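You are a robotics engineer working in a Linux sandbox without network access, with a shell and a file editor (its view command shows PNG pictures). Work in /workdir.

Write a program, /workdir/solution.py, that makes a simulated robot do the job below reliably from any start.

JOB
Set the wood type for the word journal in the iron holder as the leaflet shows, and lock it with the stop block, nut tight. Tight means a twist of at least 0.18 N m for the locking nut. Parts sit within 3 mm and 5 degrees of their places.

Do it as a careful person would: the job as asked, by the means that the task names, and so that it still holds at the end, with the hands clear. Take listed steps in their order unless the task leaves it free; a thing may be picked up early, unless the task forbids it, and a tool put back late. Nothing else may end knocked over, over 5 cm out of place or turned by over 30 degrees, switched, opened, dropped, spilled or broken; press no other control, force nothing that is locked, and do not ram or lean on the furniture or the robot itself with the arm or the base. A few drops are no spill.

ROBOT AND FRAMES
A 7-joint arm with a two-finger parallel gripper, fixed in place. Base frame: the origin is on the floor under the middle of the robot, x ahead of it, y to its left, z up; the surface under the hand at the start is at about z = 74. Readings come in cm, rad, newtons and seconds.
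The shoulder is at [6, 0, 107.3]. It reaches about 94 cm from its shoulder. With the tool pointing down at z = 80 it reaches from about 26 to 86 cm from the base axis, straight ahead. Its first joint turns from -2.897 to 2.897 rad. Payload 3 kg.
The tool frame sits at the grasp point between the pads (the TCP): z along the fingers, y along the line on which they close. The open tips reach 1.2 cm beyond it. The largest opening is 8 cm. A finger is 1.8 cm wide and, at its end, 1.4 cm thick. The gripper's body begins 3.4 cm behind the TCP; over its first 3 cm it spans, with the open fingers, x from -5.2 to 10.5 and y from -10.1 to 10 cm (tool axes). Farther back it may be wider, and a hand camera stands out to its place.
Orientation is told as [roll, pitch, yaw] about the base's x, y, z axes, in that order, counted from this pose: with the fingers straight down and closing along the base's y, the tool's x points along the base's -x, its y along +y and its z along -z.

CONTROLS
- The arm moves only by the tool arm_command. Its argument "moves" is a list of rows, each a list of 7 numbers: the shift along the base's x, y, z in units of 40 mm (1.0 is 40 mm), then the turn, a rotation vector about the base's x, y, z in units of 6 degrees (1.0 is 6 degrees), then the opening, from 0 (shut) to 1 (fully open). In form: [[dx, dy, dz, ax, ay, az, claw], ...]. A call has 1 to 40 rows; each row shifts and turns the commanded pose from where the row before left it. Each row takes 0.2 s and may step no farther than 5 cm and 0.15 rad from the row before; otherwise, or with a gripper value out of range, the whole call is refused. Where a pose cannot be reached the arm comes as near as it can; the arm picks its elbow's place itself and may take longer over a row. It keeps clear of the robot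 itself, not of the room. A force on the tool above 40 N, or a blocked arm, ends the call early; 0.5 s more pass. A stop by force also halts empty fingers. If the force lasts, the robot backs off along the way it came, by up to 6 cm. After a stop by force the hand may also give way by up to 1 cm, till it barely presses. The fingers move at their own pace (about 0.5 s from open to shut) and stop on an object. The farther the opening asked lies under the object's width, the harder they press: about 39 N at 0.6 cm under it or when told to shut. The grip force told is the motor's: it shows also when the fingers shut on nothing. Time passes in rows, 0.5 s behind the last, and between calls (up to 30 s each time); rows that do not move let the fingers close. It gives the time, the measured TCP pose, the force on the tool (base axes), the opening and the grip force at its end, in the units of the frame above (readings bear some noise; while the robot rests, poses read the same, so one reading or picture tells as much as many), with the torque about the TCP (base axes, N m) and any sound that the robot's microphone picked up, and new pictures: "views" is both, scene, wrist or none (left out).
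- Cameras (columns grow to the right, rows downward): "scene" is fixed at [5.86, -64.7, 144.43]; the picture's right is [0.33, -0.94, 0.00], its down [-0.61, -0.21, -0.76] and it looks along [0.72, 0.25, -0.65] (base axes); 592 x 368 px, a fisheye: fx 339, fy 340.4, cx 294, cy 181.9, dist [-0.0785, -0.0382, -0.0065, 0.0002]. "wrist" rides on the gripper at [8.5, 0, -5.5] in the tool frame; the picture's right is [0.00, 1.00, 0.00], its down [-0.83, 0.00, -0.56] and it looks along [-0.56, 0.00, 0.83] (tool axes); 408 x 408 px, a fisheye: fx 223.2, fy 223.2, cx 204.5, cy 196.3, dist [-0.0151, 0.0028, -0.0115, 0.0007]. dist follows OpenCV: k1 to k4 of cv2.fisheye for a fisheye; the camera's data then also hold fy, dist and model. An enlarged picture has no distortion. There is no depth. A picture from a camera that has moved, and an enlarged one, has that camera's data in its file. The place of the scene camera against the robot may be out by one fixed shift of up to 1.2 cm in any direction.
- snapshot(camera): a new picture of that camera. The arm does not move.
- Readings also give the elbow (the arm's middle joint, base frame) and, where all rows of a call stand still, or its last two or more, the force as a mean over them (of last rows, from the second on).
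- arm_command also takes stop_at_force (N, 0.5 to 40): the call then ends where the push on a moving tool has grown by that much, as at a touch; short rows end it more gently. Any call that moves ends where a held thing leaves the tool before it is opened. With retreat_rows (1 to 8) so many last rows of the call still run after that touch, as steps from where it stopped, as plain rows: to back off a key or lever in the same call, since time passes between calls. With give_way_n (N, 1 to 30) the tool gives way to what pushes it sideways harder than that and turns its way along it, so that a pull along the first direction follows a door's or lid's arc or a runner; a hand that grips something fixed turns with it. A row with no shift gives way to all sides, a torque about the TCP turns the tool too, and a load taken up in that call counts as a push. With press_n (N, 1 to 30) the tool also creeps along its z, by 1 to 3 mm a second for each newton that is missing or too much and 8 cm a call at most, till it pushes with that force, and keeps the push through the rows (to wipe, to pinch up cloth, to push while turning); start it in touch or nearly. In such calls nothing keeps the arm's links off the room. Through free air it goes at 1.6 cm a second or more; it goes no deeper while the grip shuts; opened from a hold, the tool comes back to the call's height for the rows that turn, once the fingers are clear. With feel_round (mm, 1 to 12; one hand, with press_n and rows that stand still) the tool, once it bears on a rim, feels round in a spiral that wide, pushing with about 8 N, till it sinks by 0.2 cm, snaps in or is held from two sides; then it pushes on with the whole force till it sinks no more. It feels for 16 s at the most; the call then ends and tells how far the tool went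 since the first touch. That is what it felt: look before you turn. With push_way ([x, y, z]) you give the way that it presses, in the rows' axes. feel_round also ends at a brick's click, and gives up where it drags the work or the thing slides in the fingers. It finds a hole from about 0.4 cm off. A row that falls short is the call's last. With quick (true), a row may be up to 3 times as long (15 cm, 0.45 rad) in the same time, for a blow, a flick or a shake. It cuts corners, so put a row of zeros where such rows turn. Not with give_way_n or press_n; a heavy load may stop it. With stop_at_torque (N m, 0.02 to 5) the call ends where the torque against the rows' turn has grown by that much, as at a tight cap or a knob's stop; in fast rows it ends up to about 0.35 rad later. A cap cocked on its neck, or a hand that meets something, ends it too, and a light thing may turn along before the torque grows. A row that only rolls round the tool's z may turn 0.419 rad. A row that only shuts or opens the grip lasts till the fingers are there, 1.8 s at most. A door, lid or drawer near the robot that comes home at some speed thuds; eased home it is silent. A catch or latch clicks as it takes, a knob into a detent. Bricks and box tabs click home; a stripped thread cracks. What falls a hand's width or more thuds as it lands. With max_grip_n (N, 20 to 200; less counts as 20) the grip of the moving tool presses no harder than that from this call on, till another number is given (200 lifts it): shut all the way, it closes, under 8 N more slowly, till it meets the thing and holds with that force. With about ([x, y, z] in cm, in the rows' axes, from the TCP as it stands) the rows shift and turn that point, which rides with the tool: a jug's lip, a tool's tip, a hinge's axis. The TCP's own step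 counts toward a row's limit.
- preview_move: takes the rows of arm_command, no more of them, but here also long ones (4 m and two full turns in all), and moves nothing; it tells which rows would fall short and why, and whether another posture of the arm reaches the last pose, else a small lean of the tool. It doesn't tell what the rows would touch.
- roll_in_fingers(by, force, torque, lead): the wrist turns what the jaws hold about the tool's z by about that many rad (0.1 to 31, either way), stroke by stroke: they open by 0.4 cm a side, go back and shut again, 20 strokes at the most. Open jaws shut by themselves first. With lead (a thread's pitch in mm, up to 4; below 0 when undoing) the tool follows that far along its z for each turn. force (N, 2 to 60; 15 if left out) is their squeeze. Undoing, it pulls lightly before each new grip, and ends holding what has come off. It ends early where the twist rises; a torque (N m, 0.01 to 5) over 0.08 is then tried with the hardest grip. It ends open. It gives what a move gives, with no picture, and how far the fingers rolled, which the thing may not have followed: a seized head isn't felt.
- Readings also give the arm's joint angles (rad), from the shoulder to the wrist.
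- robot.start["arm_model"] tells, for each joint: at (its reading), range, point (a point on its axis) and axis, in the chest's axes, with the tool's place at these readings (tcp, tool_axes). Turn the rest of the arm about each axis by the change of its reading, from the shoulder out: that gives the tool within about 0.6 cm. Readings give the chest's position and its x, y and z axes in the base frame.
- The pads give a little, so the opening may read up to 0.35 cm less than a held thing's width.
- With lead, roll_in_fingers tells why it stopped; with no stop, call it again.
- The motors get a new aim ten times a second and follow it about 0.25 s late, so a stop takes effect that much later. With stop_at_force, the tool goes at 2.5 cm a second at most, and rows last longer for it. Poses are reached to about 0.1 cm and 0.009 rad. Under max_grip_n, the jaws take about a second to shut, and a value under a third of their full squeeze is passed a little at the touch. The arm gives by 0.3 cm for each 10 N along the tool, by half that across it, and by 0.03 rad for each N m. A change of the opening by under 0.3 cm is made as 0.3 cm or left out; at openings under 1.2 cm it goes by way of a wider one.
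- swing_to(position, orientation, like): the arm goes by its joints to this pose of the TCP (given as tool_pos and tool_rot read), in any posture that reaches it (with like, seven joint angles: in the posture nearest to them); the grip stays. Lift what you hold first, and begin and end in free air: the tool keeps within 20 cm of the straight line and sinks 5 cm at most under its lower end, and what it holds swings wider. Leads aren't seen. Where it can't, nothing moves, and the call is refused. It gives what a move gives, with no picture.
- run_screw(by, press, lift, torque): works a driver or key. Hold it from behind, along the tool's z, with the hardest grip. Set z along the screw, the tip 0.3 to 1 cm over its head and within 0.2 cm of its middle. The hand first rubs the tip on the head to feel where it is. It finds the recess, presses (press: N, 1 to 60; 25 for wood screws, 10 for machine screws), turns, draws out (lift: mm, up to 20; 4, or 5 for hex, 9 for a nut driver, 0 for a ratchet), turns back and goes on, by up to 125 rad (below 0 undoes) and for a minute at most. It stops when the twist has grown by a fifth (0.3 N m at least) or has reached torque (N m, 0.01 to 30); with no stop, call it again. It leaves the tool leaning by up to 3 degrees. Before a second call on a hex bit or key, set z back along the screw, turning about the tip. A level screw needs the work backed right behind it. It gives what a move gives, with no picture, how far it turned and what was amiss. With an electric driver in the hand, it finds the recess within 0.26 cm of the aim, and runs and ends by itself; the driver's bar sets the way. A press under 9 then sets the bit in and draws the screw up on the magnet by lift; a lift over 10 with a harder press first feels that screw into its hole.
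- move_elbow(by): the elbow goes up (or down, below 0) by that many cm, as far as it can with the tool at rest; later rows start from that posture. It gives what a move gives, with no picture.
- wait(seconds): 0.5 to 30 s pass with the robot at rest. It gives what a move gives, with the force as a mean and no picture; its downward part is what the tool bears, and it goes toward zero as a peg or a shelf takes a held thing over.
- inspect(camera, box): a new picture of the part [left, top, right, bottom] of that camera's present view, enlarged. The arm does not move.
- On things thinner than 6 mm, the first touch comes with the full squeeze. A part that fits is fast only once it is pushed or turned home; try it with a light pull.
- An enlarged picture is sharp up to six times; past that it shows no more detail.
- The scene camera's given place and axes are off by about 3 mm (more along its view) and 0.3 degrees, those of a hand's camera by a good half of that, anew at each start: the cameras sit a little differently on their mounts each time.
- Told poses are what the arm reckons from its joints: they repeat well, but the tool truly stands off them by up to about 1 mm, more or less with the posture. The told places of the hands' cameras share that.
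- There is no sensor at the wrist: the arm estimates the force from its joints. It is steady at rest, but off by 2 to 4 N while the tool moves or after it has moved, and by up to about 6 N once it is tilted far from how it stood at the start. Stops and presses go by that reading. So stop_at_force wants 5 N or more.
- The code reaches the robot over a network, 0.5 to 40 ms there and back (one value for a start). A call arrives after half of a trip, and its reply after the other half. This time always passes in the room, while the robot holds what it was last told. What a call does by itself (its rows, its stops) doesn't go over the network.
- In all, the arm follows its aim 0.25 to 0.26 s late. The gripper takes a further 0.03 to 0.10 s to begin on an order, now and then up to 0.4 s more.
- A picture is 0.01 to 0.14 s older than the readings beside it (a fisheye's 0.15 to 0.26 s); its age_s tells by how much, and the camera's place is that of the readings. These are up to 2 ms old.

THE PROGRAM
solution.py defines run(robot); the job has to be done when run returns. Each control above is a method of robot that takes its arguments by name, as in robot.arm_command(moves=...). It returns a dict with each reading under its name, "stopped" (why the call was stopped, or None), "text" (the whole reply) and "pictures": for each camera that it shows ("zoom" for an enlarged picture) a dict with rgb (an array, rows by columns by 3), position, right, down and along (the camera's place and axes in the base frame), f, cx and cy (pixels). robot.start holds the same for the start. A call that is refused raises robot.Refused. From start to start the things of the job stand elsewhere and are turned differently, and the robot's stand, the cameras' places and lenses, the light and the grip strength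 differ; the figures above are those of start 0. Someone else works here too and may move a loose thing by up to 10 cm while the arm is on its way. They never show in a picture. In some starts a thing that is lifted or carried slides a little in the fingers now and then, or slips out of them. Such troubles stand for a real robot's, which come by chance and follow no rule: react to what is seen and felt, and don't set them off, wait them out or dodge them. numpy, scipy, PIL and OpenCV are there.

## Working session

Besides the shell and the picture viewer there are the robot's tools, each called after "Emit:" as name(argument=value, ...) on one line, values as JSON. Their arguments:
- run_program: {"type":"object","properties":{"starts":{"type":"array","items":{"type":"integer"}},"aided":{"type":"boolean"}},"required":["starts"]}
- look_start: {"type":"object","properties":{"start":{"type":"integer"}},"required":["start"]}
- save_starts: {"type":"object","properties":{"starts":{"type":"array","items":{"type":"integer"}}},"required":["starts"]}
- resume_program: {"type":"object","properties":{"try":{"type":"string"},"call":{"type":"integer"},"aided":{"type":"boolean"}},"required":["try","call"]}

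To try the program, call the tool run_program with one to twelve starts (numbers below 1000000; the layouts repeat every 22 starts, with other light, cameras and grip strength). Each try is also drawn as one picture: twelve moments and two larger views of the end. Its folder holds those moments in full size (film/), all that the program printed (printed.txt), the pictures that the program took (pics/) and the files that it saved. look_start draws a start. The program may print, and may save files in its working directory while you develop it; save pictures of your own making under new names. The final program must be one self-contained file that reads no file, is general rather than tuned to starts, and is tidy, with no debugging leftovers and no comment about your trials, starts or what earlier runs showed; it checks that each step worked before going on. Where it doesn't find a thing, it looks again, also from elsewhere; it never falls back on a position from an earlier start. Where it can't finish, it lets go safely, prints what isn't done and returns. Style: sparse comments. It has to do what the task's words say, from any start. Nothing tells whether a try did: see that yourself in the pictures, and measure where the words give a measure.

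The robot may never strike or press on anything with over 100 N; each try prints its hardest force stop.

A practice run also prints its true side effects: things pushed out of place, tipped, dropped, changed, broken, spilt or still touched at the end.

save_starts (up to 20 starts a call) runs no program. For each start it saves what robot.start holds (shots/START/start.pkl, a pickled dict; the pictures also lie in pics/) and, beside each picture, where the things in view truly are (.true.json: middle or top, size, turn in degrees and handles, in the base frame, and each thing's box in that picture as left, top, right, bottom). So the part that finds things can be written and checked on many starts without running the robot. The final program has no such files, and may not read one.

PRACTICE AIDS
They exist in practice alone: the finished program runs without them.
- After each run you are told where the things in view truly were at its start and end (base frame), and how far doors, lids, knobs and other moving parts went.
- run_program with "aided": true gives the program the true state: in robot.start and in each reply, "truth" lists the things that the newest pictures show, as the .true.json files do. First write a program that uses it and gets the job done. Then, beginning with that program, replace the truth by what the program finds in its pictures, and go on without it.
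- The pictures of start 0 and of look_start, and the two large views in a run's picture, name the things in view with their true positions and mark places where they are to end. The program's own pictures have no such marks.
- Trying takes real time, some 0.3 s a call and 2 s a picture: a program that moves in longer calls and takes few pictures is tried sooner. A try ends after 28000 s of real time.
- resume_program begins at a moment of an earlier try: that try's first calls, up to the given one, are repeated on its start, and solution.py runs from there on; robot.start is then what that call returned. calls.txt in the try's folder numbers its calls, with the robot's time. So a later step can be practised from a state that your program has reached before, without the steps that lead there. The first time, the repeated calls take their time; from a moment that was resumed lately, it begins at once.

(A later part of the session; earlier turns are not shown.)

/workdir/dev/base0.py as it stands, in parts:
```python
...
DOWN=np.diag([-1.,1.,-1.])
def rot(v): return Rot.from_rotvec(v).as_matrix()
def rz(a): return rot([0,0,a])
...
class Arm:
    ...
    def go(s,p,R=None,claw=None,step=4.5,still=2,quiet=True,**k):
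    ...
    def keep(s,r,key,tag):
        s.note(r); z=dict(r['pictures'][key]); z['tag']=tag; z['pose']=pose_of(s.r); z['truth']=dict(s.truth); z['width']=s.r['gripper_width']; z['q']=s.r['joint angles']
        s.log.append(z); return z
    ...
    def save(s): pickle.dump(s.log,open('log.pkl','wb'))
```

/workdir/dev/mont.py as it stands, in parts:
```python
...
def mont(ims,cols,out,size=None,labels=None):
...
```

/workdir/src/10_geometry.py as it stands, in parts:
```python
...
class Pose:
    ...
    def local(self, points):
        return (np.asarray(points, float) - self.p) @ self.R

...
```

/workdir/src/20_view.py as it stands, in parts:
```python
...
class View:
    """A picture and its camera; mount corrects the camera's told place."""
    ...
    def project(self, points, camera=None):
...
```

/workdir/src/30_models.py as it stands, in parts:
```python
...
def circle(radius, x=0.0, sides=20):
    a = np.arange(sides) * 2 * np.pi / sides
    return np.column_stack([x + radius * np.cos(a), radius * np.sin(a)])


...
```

```bash
cd /workdir; cat dev/lib.py dev/mont.py dev/showlog.py dev/base0.py; cat /tmp/hold.py; cat /tmp/rec.py
```

```text
import glob,pickle,sys
sys.path.insert(0,'/workdir/dev')
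from mont import mont
for _f in sorted(glob.glob('/workdir/src/*.py')): exec(compile(open(_f).read(),_f,'exec'))
def logs(pat='/workdir/runs/00[78]*'):
    return {r.split('start')[-1]:pickle.load(open(r+'/log.pkl','rb')) for r in sorted(glob.glob(pat))}
def draw(view,shape,pose,covers=(),k=1):
    im=cv2.resize(np.ascontiguousarray(view.rgb[...,::-1]),None,fx=k,fy=k,interpolation=cv2.INTER_CUBIC)
    P,N,S=shape.edges(pose,view,covers)
    for u,s in zip(view.project(pose(P)),S):
        cv2.circle(im,tuple(np.round(((u+.5)*k-.5)*16).astype(int)),16,{0:(255,0,255),INK:(255,255,0)}.get(s,(0,255,0)),-1,shift=4)
    return im
def short(n): return {'flower block':'flower','stop block':'stop','locking nut':'nut'}.get(n) or n.split()[1].upper()
def mkview(z,m):
    return View(z,Pose(m[:3],turn(m[3:])),hand_covers(Pose(*z['pose']),z['width']) if 'dist' not in z else ())
def greyof(L):
    z=[z for z in L if z['tag']=='wide'][1]; w=warmth(z['rgb'].astype(np.float32))[:60]; return float(np.median(w))
import sys,cv2,glob,numpy as np
def mont(ims,cols,out,size=None,labels=None):
    ims=[cv2.resize(i,(size,int(size*i.shape[0]/i.shape[1])),interpolation=cv2.INTER_AREA) if size else i.copy() for i in ims]
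    h=max(i.shape[0] for i in ims); w=max(i.shape[1] for i in ims)
    rows=(len(ims)+cols-1)//cols
    m=np.zeros((rows*h,cols*w,3),np.uint8)
    for k,i in enumerate(ims):
        i=np.ascontiguousarray(i)
        if labels: cv2.putText(i,str(labels[k]),(3,14),0,0.45,(0,255,255),1)
        m[k//cols*h:k//cols*h+i.shape[0],k%cols*w:k%cols*w+i.shape[1]]=i
    cv2.imwrite(out,m)
if __name__=='__main__':
    out,cols,size=sys.argv[1],int(sys.argv[2]),int(sys.argv[3])
    f=sys.argv[4:]
    mont([cv2.imread(x) for x in f],cols,out,size or None,[x.split('/')[-1][:-4] for x in f])
import sys,pickle
sys.path.insert(0,'/workdir/dev')
from mont import mont
run,pref,cols,size=sys.argv[1],sys.argv[2].split(','),int(sys.argv[3]),int(sys.argv[4])
L=[(i,z) for i,z in enumerate(pickle.load(open(run+'/log.pkl','rb'))) if any(z['tag'].startswith(p) for p in pref)]
mont([z['rgb'][...,::-1] for i,z in L],cols,sys.argv[5] if len(sys.argv)>5 else '/tmp/a.png',size or None,[f"{i} {z['tag']}" for i,z in L])
import numpy as np, cv2, pickle, time, os
from scipy.spatial.transform import Rotation as Rot
DOWN=np.diag([-1.,1.,-1.])
def rot(v): return Rot.from_rotvec(v).as_matrix()
def rz(a): return rot([0,0,a])
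def pose_of(r): return np.array(r['tool_pos'],float), Rot.from_euler('xyz',r['tool_rot']).as_matrix()@DOWN
CAM_P=np.array([8.5,0,-5.5]); CAM_R=np.array([[0,1,0],[-.8266,0,-.5627],[-.5627,0,.8266]]).T
class Arm:
    def __init__(s,robot):
        s.robot=robot; s.r=robot.start; s.claw=1.0; s.log=[]; s.cp,s.cR=pose_of(s.r); s.truth={}; s.note(s.r)
    def note(s,r):
        t=r.get('truth') or []
        for x in (t['things'] if isinstance(t,dict) else t): s.truth[x['name']]=x
    @property
    def p(s): return pose_of(s.r)[0]
    @property
    def R(s): return pose_of(s.r)[1]
    def go(s,p,R=None,claw=None,step=4.5,still=2,quiet=True,**k):
        p0,R0=pose_of(s.r); R=R0 if R is None else R
        if claw is not None: s.claw=claw
        d=np.array(p)-p0; w=Rot.from_matrix(R@R0.T).as_rotvec()
        n=int(max(1,np.ceil(np.linalg.norm(d)/step),np.ceil(np.linalg.norm(w)/.14)))
        rows=[[*(d/n/4),*(np.degrees(w)/n/6),s.claw]]*n+[[0]*6+[s.claw]]*still
        for i in range(0,len(rows),40): s.r=s.robot.arm_command(moves=rows[i:i+40],**k)
        s.cp,s.cR=np.array(p,float),R
        e=np.linalg.norm(s.p-p)
        if not quiet or e>.4 or s.r['stopped']: print('go',np.round(p,2),'err',np.round(s.p-p,2),np.round(np.degrees(Rot.from_matrix(s.R@R.T).as_rotvec()),2),s.r['stopped'],s.r['force'],s.r['t'],s.r['gripper_width'])
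        if e>.4 or s.r['stopped']: s.cp,s.cR=pose_of(s.r)
        return s.r
    def px(s,X):
        p,R=pose_of(s.r); c=(R@CAM_R).T@(np.array(X)-p-R@CAM_P)
        r=np.hypot(c[0],c[1]); th=np.arctan2(r,c[2])
        td=th*(1-.0151*th**2+.0028*th**4-.0115*th**6+.0007*th**8)
        return np.array([204.5,196.3])+223.2*td*c[:2]/max(r,1e-9), np.linalg.norm(c)
    def keep(s,r,key,tag):
        s.note(r); z=dict(r['pictures'][key]); z['tag']=tag; z['pose']=pose_of(s.r); z['truth']=dict(s.truth); z['width']=s.r['gripper_width']; z['q']=s.r['joint angles']
        s.log.append(z); return z
    def snap(s,tag): return s.keep(s.robot.snapshot(camera='wrist'),'wrist',tag)
    def zoom(s,X,size,tag=''):
        u,d=s.px(X); h=min(max(223.2*size/2/d,20),190)
        box=[int(max(0,u[0]-h)),int(max(0,u[1]-h)),int(min(408,u[0]+h)),int(min(408,u[1]+h))]
        z=s.keep(s.robot.inspect(camera='wrist',box=box),'zoom',tag); z['box']=box; z['X']=np.array(X); return z
    def look(s,X,d,yaw,lean):
        R=rz(yaw)@rot([0,lean,0])@DOWN
        c=np.array(X)-d*(R@CAM_R)[:,2]
        return s.go(c-R@CAM_P,R)
    def save(s): pickle.dump(s.log,open('log.pkl','wb'))
exec(open('/workdir/dev/lib.py').read())
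names='pl pw pz ri ro rz rx0 redx0 redx1 redw redz'.split()
d0=np.array([12.6,3.2,1.0,1.8,2.25,2.0,-11.05,11.1,12.1,2.25,2.7]);OUT={}
def holder(d):
    pl,pw,pz,ri,ro,rz,rx0,a,b,rw,z=d
    return Shape([Prism(IRON,[rectangle(-pl,pl,-pw,pw)],0,pz,.4),Prism(BRASS,[rectangle(rx0,a,ri,ro)],pz,rz,.25),Prism(BRASS,[rectangle(rx0,a,-ro,-ri)],pz,rz,.25),Prism(RED,[rectangle(a,b,-rw,rw)],pz,z,.15)])
S0=holder(d0)
# linear dependence of the points on the dims
def deform(P,d):
    pl,pw,pz,ri,ro,rz,rx0,a,b,rw,z=d
    Q=P.copy()
    Q[:,0]=np.interp(P[:,0],[-12.6,-11.05,11.1,12.1,12.6],[-pl,rx0,a,b,pl])
    red=(P[:,0]>11.09)&(P[:,0]<12.11)&(abs(P[:,1])<2.3)
    Q[:,1]=np.where(red,P[:,1]*rw/2.25,np.interp(P[:,1],[-3.2,-2.25,-1.8,1.8,2.25,3.2],[-pw,-ro,-ri,ri,ro,pw]))
    Q[:,2]=np.interp(P[:,2],[0,1,2,2.7],[0,pz,rz,z])
    return Q
ims=[];D=[]
for s,L in logs().items():
    h=L[-1]['truth']['iron type holder']; H=Pose([*h['centre'][:2],74.9],turn(Z*h['yaw']*DEG))
    V=[View(z) for z in L if z['tag']=='holder']
    def place(x,v):
        Hx=H.moved(x[:3],Z*x[3]); cam=v.told@Pose(x[4:7],turn(x[7:10])); 
        k=V.index(v); cam=cam.moved(x[21+3*k:24+3*k])
        return (lambda P:Hx(deform(np.atleast_2d(P),x[10:21])).reshape(np.shape(P))),cam
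    def edges(x,v):
        v.camera=place(x,v)[1]; return S0.edges(H.moved(x[:3],Z*x[3]),v)
    x,sup=fit_edges(V,edges,place,np.r_[np.zeros(10),d0,np.zeros(15)],np.r_[[1,1,.02,.05],[.15]*3,[.003]*3,[.2]*11,[.04]*15],[.5,.4,.3,.2,.15,.1,.1,.08])
    print(s,'H',np.round(x[:3],2),round(x[3]/DEG,2),'mount',np.round(x[4:7],2),np.round(x[7:10]/DEG,2),'sup',sup[1].mean().round(2),'views',np.round(np.abs(x[21:]).max(),2)); D.append(x[10:21]); OUT[s]=(x[:4],x[4:10])
    if s=='23':
        for v in V: ims.append(draw(v,holder(x[10:21]),H.moved(x[:3],Z*x[3]),k=1.5))
D=np.array(D); print(dict(zip(names,D.mean(0).round(3)))); print(D.std(0).round(3))
mont(ims,3,'/tmp/a.png')

pickle.dump(OUT,open('/tmp/mounts.pkl','wb'))
ims=[]
for s,L in list(logs().items())[2:6]:
    h=L[-1]['truth']['iron type holder']; x,m=OUT[s]; H=Pose([*h['centre'][:2],74.9],turn(Z*h['yaw']*DEG)).moved(x[:3],Z*x[3])
    for k in (2,4):
        v=View([z for z in L if z['tag']=='holder'][k],Pose(m[:3],turn(m[3:])))
        e=H.local(v.camera.p)-[-9.25,0,3]; side=unit(np.cross(Z,e))
        g=np.stack(np.meshgrid(np.arange(-1,1,.01),np.arange(4.8,.4,-.01)),-1)
        im=np.clip(v.sample(v.project(H([-9.25,0,0]+g[...,:1]*side+g[...,1:]*Z)))*1.3,0,255).astype(np.uint8)[...,::-1].copy()
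        for z in (1,2,3,4,4.2): cv2.line(im,(0,int((4.8-z)*100)),(40,int((4.8-z)*100)),(0,255,0))
        for y in (70,100,130): cv2.line(im,(y,0),(y,25),(0,255,0))
        ims.append(im)
mont(ims,8,'/tmp/b.png')
exec(open('/workdir/dev/lib.py').read())
import time
cv2.setNumThreads(1)
M=pickle.load(open('/tmp/mounts.pkl','rb')); LL=logs()
mode=sys.argv[1]; rng=np.random.default_rng(0); ims=[];lab=[];rows=[]
for s,L in LL.items():
    if len(sys.argv)>2 and s not in sys.argv[2:]: continue
    grey=greyof(L); T=L[-1]['truth']
    for n,t in T.items():
        if 'block' not in n and 'nut' not in n: continue
        Z_=[z for z in L if z['tag']==mode+' '+n]
        if not Z_: continue
        V=[mkview(z,M[s][1]) for z in Z_][:(2 if mode=='near' else 1)]
        t0=time.time(); pt=np.array(t['centre'])+rng.normal(0,.3,3)*[1,1,0]
        R=recognise(V,pt,t['foot_top_z'][0],grey,list(KINDS.values()))
        if not R: print(s,n,'NONE'); ims.append(V[0].rgb[...,::-1]); lab.append(s+n); continue
        b=R[0]; k=short(n)
        dy=np.degrees(wrap(heading(b.pose.R[:,0])-t['yaw']*DEG))
        if b.kind.two_way: dy=(dy+90)%180-90
        if k=='nut' or t['tilt']>60: dy=0
        other=[p for p in R if p.kind is not b.kind or (not b.kind.two_way and (p.pose.R*b.pose.R).sum(0).min()<.5) or (k=='stop' and abs(p.pose.R[:,0]@b.pose.R[:,0])<.5) or (k=='nut' and p.pose.R[:,2]@b.pose.R[:,2]<.9)]
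        mg=b.score-(other[0].score if other else 0); e=b.pose.p-t['centre']; dt=b.tilt/DEG-t['tilt']
        bad=b.kind.name!=k or abs(dy)>4 or np.abs(e).max()>(.45 if mode=='far' else .3) or abs(dt)>5 or b.score<.7 or mg<.02
        rows.append([b.score,b.support,*e,dy,dt,time.time()-t0])
        if bad:
            print(s,k,'T',t['tilt'],'->',b.kind.name,'sc %.2f sup %.2f mg %.3f'%(b.score,b.support,mg),other[0].kind.name if other else '',e.round(2),'dy %.1f dt %.1f'%(dy,dt))
            ims.append(draw(V[0],b.kind.shape,b.pose)); lab.append(s+' '+k+'>'+b.kind.name)
rows=np.array(rows); print(len(rows),'median',np.median(rows,0).round(2),'p90abs',np.percentile(abs(rows),90,axis=0).round(2),'mean t',rows[:,-1].mean())
if ims: mont(ims[:40],8,f'/tmp/{mode}.png',240,lab)
```

View /workdir/start0/pics/000_wrist.png

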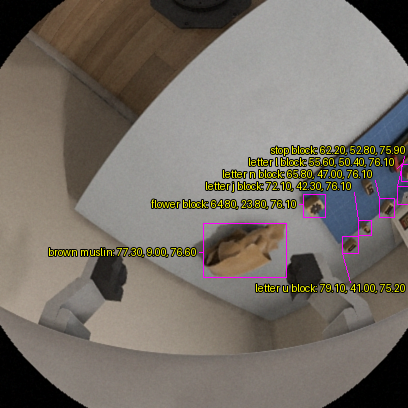

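```bash
cd /workdir; cat solution.py | sed -n 44,200p; ls runs runs/008_start23 | head -50; python3 dev/showlog.py runs/008_start23 overview,leaflet,survey,wide,holder 5 330 /tmp/a.png; python3 -c "
import pickle
L=pickle.load(open('runs/008_start23/log.pkl','rb'))
for k,v in L[-1]['truth'].items(): print(v)
" | cut -c1-420
```

```text
        R=rz(yaw)@rot([0,lean,0])@DOWN
        c=np.array(X)-d*(R@CAM_R)[:,2]
        return s.go(c-R@CAM_P,R)
    def save(s): pickle.dump(s.log,open('log.pkl','wb'))
def run(robot):
    a=Arm(robot)
    c=np.mean([t['centre'] for n,t in a.truth.items() if 'block' in n],0)
    az=np.arctan2(c[1],c[0]-6)
    a.go([6+46*np.cos(az),46*np.sin(az),112],rz(az)@rot([0,.1,0])@DOWN)
    a.snap('overview')
    h=a.truth['iron type holder']; Hp=np.array([*h['centre'][:2],74.9]); HR=rz(np.radians(h['yaw'])); away=np.radians(h['yaw']+90)
    W=lambda x,y,z: Hp+HR@[x,y,z]
    things=[n for n in a.truth if 'block' in n or 'nut' in n]
    for x in (-8,8):
        a.look(W(x,22,9),42,away,-.4); a.zoom(W(0,23,9),46,'leaflet')
    for x in (30,0,-30):
        X=W(x,7,1); r=np.hypot(X[0]-6,X[1]); az=np.arctan2(X[1],X[0]-6)
        a.look(X,38,away if r<72 else (az+away)/2,float(np.clip((80-r)*.025,-.1,.25))); a.snap('survey')
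        a.zoom(W(x,1,1),44,'wide')
        for n in things:
            X=np.array(a.truth[n]['centre'])
            if abs((HR.T@(X-Hp))[0]-x)<16: a.zoom(X,10,'far '+n)
    for x,yaw,lean in ((9,0,.4),(9,1.57,0),(-8,1.57,0),(-8,0,.4),(-8,-1.1,0)):
        a.look(W(x,0,2),19,away+yaw,lean); a.zoom(W(x,0,2),11,'holder')
    a.go(W(0,-5,20),rz(away)@DOWN)
    for n in sorted(things,key=lambda n:(HR.T@(np.array(a.truth[n]['centre'])-Hp))[0]):
        X=np.array(a.truth[n]['centre']); r=np.hypot(X[0]-6,X[1]); az=np.arctan2(X[1],X[0]-6)
        for d in (-.6,.6):
            a.look(X,22,(az if r>74 else away)+d,float(np.clip((76-r)*.025,-.3,.3)) if (HR.T@(X-Hp))[1]<10 or r>76 else 0); a.zoom(X,8,'near '+n)
    a.save()
runs:
002_start1
004_start16
005_start2
006_start2
007_start13
007_start16
008_start23
008_start25
008_start26
008_start27
008_start28
008_start33
008_start37
008_start42
008_start43

runs/008_start23:
calls.txt
film
film.png
log.pkl
pics
printed.txt
solution.py
{'name': 'letter j block', 'centre': [80.3, -22.2, 75.2], 'size': [1.5, 3.4, 2.3], 'yaw': 30.0, 'tilt': 0, 'foot_top_z': [74.0, 76.3]}
{'name': 'letter o block', 'centre': [60.8, 34.6, 76.1], 'size': [2.4, 3.4, 2.3], 'yaw': 167.0, 'tilt': 0, 'foot_top_z': [74.9, 77.2]}
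{'name': 'letter u block', 'centre': [63.3, -35.1, 75.2], 'size': [2.5, 3.4, 2.3], 'yaw': 41.0, 'tilt': 0, 'foot_top_z': [74.0, 76.3]}
{'name': 'letter r block', 'centre': [78.3, 31.7, 75.2], 'size': [2.2, 3.4, 2.3], 'yaw': -5.0, 'tilt': 0, 'foot_top_z': [74.0, 76.3]}
{'name': 'letter n block', 'centre': [78.1, -12.6, 75.7], 'size': [2.6, 3.4, 2.3], 'yaw': 30.0, 'tilt': 23, 'foot_top_z': [74.0, 77.4]}
{'name': 'letter a block', 'centre': [54.8, 26.9, 76.1], 'size': [2.7, 3.4, 2.3], 'yaw': 25.0, 'tilt': 0, 'foot_top_z': [74.9, 77.2]}
{'name': 'letter l block', 'centre': [78.4, -4.8, 75.2], 'size': [1.9, 3.4, 2.3], 'yaw': 83.0, 'tilt': 0, 'foot_top_z': [74.0, 76.3]}
{'name': 'flower block', 'centre': [53.4, -17.0, 76.1], 'size': [2.8, 3.4, 2.3], 'yaw': 10.0, 'tilt': 0, 'foot_top_z': [74.9, 77.2]}
{'name': 'stop block', 'centre': [75.9, 19.1, 75.9], 'size': [3.6, 3.4, 2.0], 'yaw': 67.0, 'tilt': 0, 'foot_top_z': [74.9, 76.9]}
{'name': 'locking nut', 'centre': [69.0, 3.4, 75.6], 'size': [2.6, 2.6, 1.5], 'yaw': -46.0, 'tilt': 0, 'foot_top_z': [74.9, 76.4]}
{'name': 'letter t block', 'centre': [63.5, 23.5, 76.1], 'size': [2.1, 3.4, 2.3], 'yaw': -90.0, 'tilt': 0, 'foot_top_z': [74.9, 77.2]}
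{'name': 'iron type holder', 'centre': [62.5, 3.5, 77.0], 'size': [25.2, 6.4, 4.2], 'yaw': -90.0, 'tilt': 0, 'foot_top_z': [74.9, 79.1]}
{'name': 'blue project board', 'centre': [64.5, 3.5, 74.4], 'size': [66.0, 24.0, 0.9], 'yaw': -90.0, 'tilt': 0, 'foot_top_z': [74.0, 74.9]}
{'name': 'letter e block', 'centre': [63.5, -16.5, 76.1], 'size': [1.8, 3.4, 2.3], 'yaw': -90.0, 'tilt': 0, 'foot_top_z': [74.9, 77.2]}
{'name': 'type leaflet', 'centre': [91.5, 3.5, 87.3], 'size': [42.0, 19.3, 26.5], 'yaw': -90.0, 'tilt': 0, 'foot_top_z': [74.0, 100.5]}
{'name': 'brown muslin', 'centre': [56.0, -48.3, 76.6], 'corners': [[52.0, -54.7, 78.4], [57.4, -56.7, 77.3], [62.3, -39.1, 74.4], [59.2, -36.4, 74.1]], 'top_z': 80.3, 'own_corners': [[53.9, -48.8, 74.1], [57.5, -56.0, 74.8], [53.3, -42.4, 79.5], [59.2, -36.4, 74.1]], 'lies_open': 0.13}
{'name': 'yellow t-shirt', 'centre': [59.3, 55.0, 77.2], 'corners': [[49.2, 60.1, 74.4], [64.0, 43.2, 74.8], [69.2, 50.5, 74.2], [52.2, 64.9, 74.4]], 'top_z': 85.1, 'own_corners': [[51.4, 54.5, 74.1], [58.6, 55.4, 74.1], [64.2, 45.1, 74.1], [53.8, 62.6, 74.1]], 'lies_open': 0.2, 'neck': [67.7, 52.7, 74.5]}
```

View /tmp/a.png

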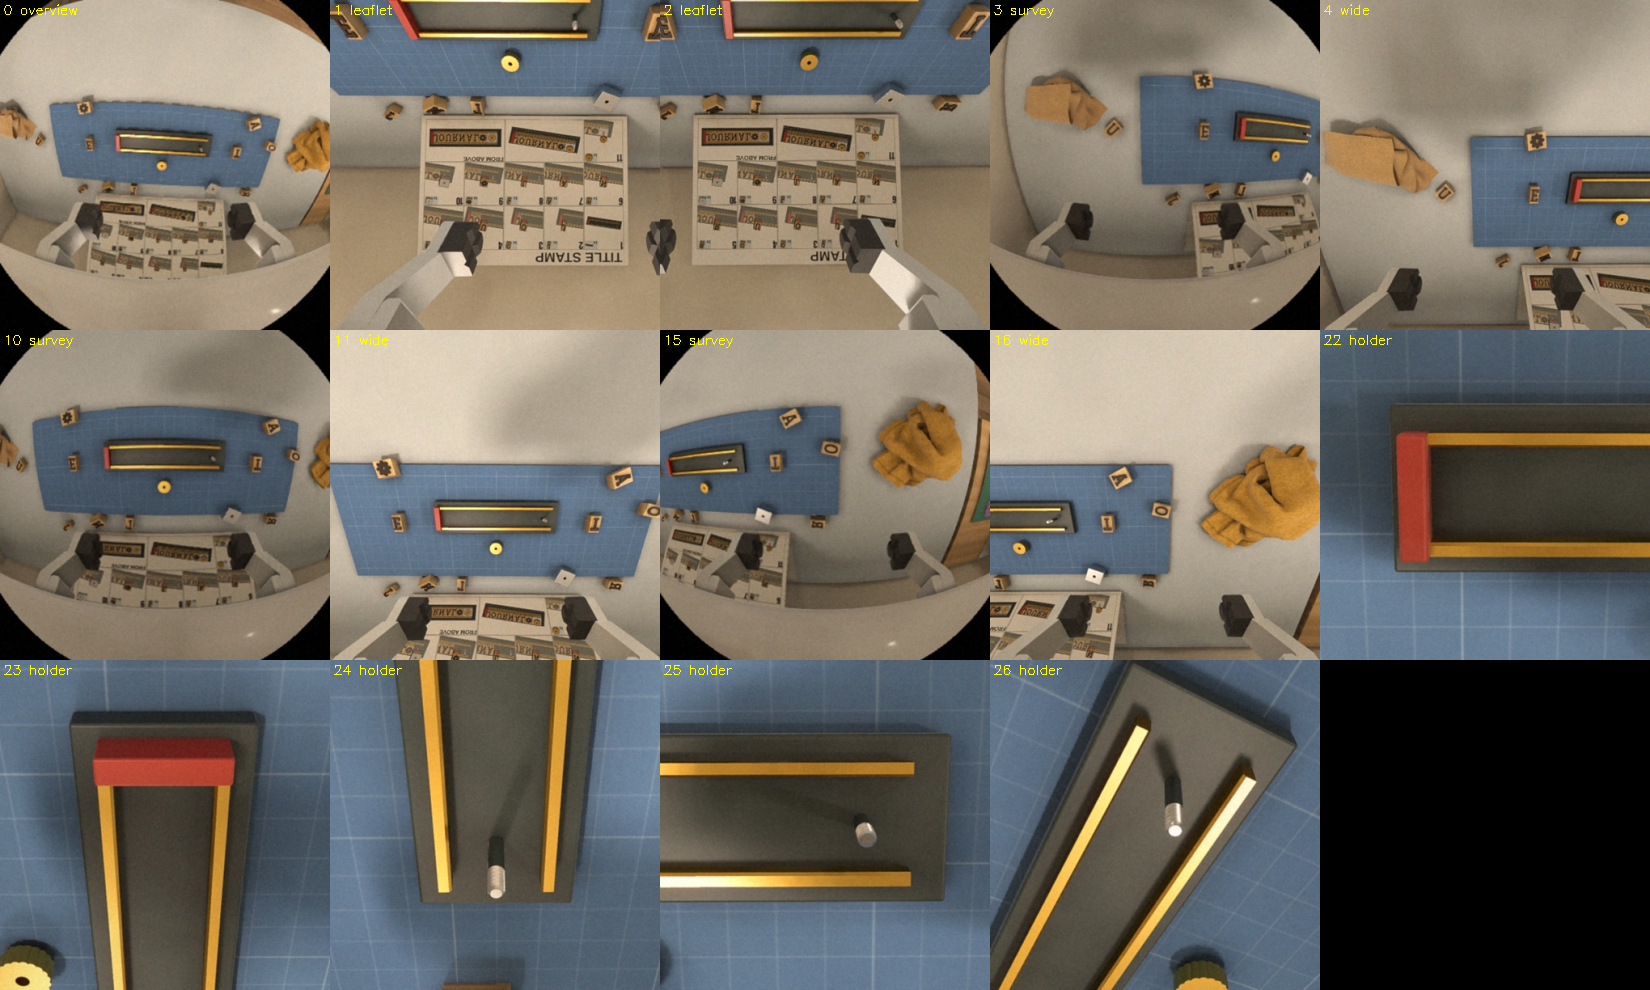

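```bash
cd /workdir; cat dev/base0.py > solution.py; cat >> solution.py <<'EOF'
def run(robot):
    a=Arm(robot)
    s=robot.start['pictures']['scene']; C=np.array(s['position']); al=np.array(s['along']); print(C,al)
    P=np.array([38.,-35.,112.]); d=P-C; h=np.arctan2(d[1],d[0]); el=np.arctan2(-d[2],np.hypot(d[0],d[1])); print(h,el)
    Rc=np.column_stack([s['right'],s['down'],s['along']])
    for k,(yaw,tip) in enumerate(((h-np.pi/2,1),(h,1),(h,0),(h-np.pi/4,1))):
        side=np.array([-np.sin(h),np.cos(h),0])
        R=rot(side*(el if tip else el+.9))@rz(yaw)@DOWN
        a.go(P,R,claw=.6)
        c=Rc.T@(a.p-7*a.R[:,2]-C); r=np.hypot(c[0],c[1]); th=np.arctan2(r,c[2]); u=np.array([s['cx'],s['cy']])+s['f']*th*(1-.0785*th**2)*c[:2]/r
        hh=s['f']*14/np.linalg.norm(c)
        a.keep(robot.inspect(camera='scene',box=[int(max(0,u[0]-hh)),int(max(0,u[1]-hh)),int(min(592,u[0]+hh)),int(min(368,u[1]+hh))]),'zoom','hand')
    a.save()
EOF
python3 - <<'EOF'
import pickle,numpy as np
for s in range(22):
    st=pickle.load(open(f'/workdir/shots/{s}/start.pkl','rb')); c=st['pictures']['scene']
    print(s,np.round(c['position']),np.round(c['along'],2),np.round(st['tool_pos']),np.round(st['tool_rot'],2))
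print(st['arm_model'])
EOF
```

```text
0 [  6. -65. 144.] [ 0.72  0.25 -0.65] [ 49.   2. 104.] [ 0. -0.  0.]
1 [  5.  49. 128.] [ 0.1  -0.78 -0.62] [ 46. -10. 108.] [0. 0. 0.]
2 [ 22.  49. 129.] [ 0.37 -0.93  0.04] [ 52.  -3. 100.] [0. 0. 0.]
3 [  5.  65. 144.] [ 0.31  0.24 -0.92] [ 40.  25. 104.] [ 0.  0. -0.]
4 [ 40.  50. 128.] [ 0.19 -0.02 -0.98] [ 44. -22. 109.] [0. 0. 0.]
5 [ 22.  51. 128.] [ 0.37  0.59 -0.72] [ 51.  21. 100.] [ 0. -0.  0.]
6 [  5.  64. 129.] [ 0.26 -0.81 -0.53] [ 40.  28. 108.] [0. 0. 0.]
7 [  6.  65. 144.] [ 0.49  0.1  -0.87] [ 38.   3. 109.] [0. 0. 0.]
8 [  5.  50. 128.] [-0.04 -0.12 -0.99] [ 33.  45. 110.] [-0.  0.  0.]
9 [  6.  50. 129.] [ 0.83 -0.12 -0.54] [ 27. -33. 101.] [0. 0. 0.]
10 [ 41. -49. 145.] [ 0.62  0.77 -0.12] [ 40.  27. 107.] [0. 0. 0.]
11 [ 41.  65. 128.] [ 0.48 -0.18 -0.86] [ 25.  41. 106.] [0. 0. 0.]
12 [ 23.  50. 129.] [ 0.83  0.08 -0.54] [ 49.  -7. 101.] [0. 0. 0.]
13 [ 41.  65. 144.] [ 0.55 -0.41 -0.73] [ 43.  16. 108.] [0. 0. 0.]
14 [  6. -49. 128.] [ 0.42  0.55 -0.72] [ 37.  -9. 109.] [0. 0. 0.]
15 [  6.  65. 144.] [ 0.71  0.33 -0.62] [ 10.  47. 107.] [0. 0. 0.]
16 [ 23.  51. 128.] [ 0.5   0.52 -0.69] [12. 48. 99.] [0. 0. 0.]
17 [ 40. -49. 145.] [ 0.31  0.92 -0.24] [ 41.  -6. 100.] [0. 0. 0.]
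18 [ 41. -49. 129.] [ 0.53  0.85 -0.03] [ 46. -14. 108.] [0. 0. 0.]
19 [ 41.  64. 145.] [ 0.63 -0.71 -0.33] [ 43.  27. 102.] [0. 0. 0.]
20 [ 23.  65. 128.] [ 0.81 -0.05 -0.59] [ 45.  18. 104.] [0. 0. 0.]
21 [  6.  50. 144.] [ 0.78  0.14 -0.61] [ 49.  -5. 107.] [0. 0. 0.]
{'at': [-0.07103, -0.33318, -0.03299, 2.43543, -0.01257, 1.03934, -0.09634], 'range': [[-2.86234, 2.86234], [-1.72788, 1.72788], [-2.86234, 2.86234], [0.10472, 3.03687], [-2.86234, 2.86234], [-0.57596, 3.12414], [-3.64774, 2.07694]], 'point': [[6.0, 0.0, 0.0], [6.0, 0.0, 0.0], [-4.31, 0.73, 29.86], [3.44, -0.09, 32.56], [40.54, -3.76, 20.21], [40.54, -3.76, 20.21], [49.3, -4.61, 9.5]], 'axis': [[0.0, 0.0, 1.0], [0.0709, 0.9975, 0.0], [-0.3263, 0.0232, 0.945], [0.102, 0.9947, 0.0108], [0.8581, -0.0825, -0.5069], [0.0957, 0.9954, 0.0], [-0.0002, 0.0, -1.0]], 'slides': [False, False, False, False, False, False, False], 'tcp': [49.3, -4.61, -0.5], 'tool_axes': [[-1.0, -0.0004, 0.0002], [-0.0004, 1.0, 0.0], [-0.0002, 0.0, -1.0]]}
```

Emit:
run_program(starts=[0])

```text
start 0: the program ran to its end; ended at 11 s after 8 calls; force stops 0; side effects: none; picture: runs/009_start0/film.png
truly, at the start (base frame, cm): letter j block middle [72.1, 42.3, 76.1], turned 145.0 degrees; letter o block middle [23.7, 66.3, 76.1], turned -7.0 degrees; letter u block middle [79.1, 41.0, 75.2], turned 63.0 degrees; letter r block middle [34.2, 80.8, 76.1], turned -149.0 degrees; letter n block middle [65.8, 47.0, 76.1], turned -110.0 degrees; letter a block middle [23.3, 73.6, 76.1], turned 164.0 degrees; letter l block middle [55.6, 50.4, 76.1], turned 22.0 degrees; flower block middle [64.8, 23.8, 76.1], turned 45.0 degrees; stop block middle [62.2, 52.8, 75.9], turned -167.0 degrees; locking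 nut middle [41.4, 69.1, 75.6], turned -116.0 degrees; brown muslin middle [77.3, 9.0, 76.6], its own corners [[76.2, 7.1, 74.1], [83.8, 4.6, 74.8], [71.2, 11.2, 79.5], [71.1, 19.6, 74.1]], 13% lying open
truly, at the end (base frame, cm): letter j block middle [72.1, 42.3, 76.1], turned 145.0 degrees; letter o block middle [23.7, 66.3, 76.1], turned -7.0 degrees; letter u block middle [79.1, 41.0, 75.2], turned 63.0 degrees; letter r block middle [34.2, 80.8, 76.1], turned -149.0 degrees; letter n block middle [65.8, 47.0, 76.1], turned -110.0 degrees; letter a block middle [23.3, 73.6, 76.1], turned 164.0 degrees; letter l block middle [55.6, 50.4, 76.1], turned 22.0 degrees; flower block middle [64.8, 23.8, 76.1], turned 45.0 degrees; stop block middle [62.2, 52.8, 75.9], turned -167.0 degrees; locking nut middle [41.4, 69.1, 75.6], turned -116.0 degrees
[  5.86 -64.7  144.43] [ 0.7186  0.2514 -0.6485]
0.74596195768616 0.6377563405561897
```

```bash
cd /workdir; cat > /tmp/hand.py <<'EOF'
exec(open('/workdir/dev/lib.py').read())
L=pickle.load(open('/workdir/runs/009_start0/log.pkl','rb')); ims=[]
for z in L:
    v=View(z); T=Pose(*z['pose']); k=2
    im=cv2.resize(np.ascontiguousarray(v.rgb[...,::-1]),None,fx=k,fy=k,interpolation=cv2.INTER_CUBIC)
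    e=T.local(v.camera.p); ax=X if abs(e[1])>abs(e[0]) else Y
    for a in range(-12,13,2):
        for b in range(-16,3,2):
            u=(v.project(T(a*ax+b*Z))+.5)*k; cv2.circle(im,tuple(u.astype(int)),3 if a==0 or b==0 else 1,(0,0,255),-1)
    ims.append(im); print(v.shape,e.round(1))
mont(ims,2,'/tmp/a.png')
EOF
python3 /tmp/hand.py
```

```text
(592, 592) [  0.3 -54.4   0. ]
(592, 592) [54.6 -0.2 -0. ]
(592, 592) [33.7  0.3 42.6]
(592, 592) [ 38.4 -38.6  -0.2]
```

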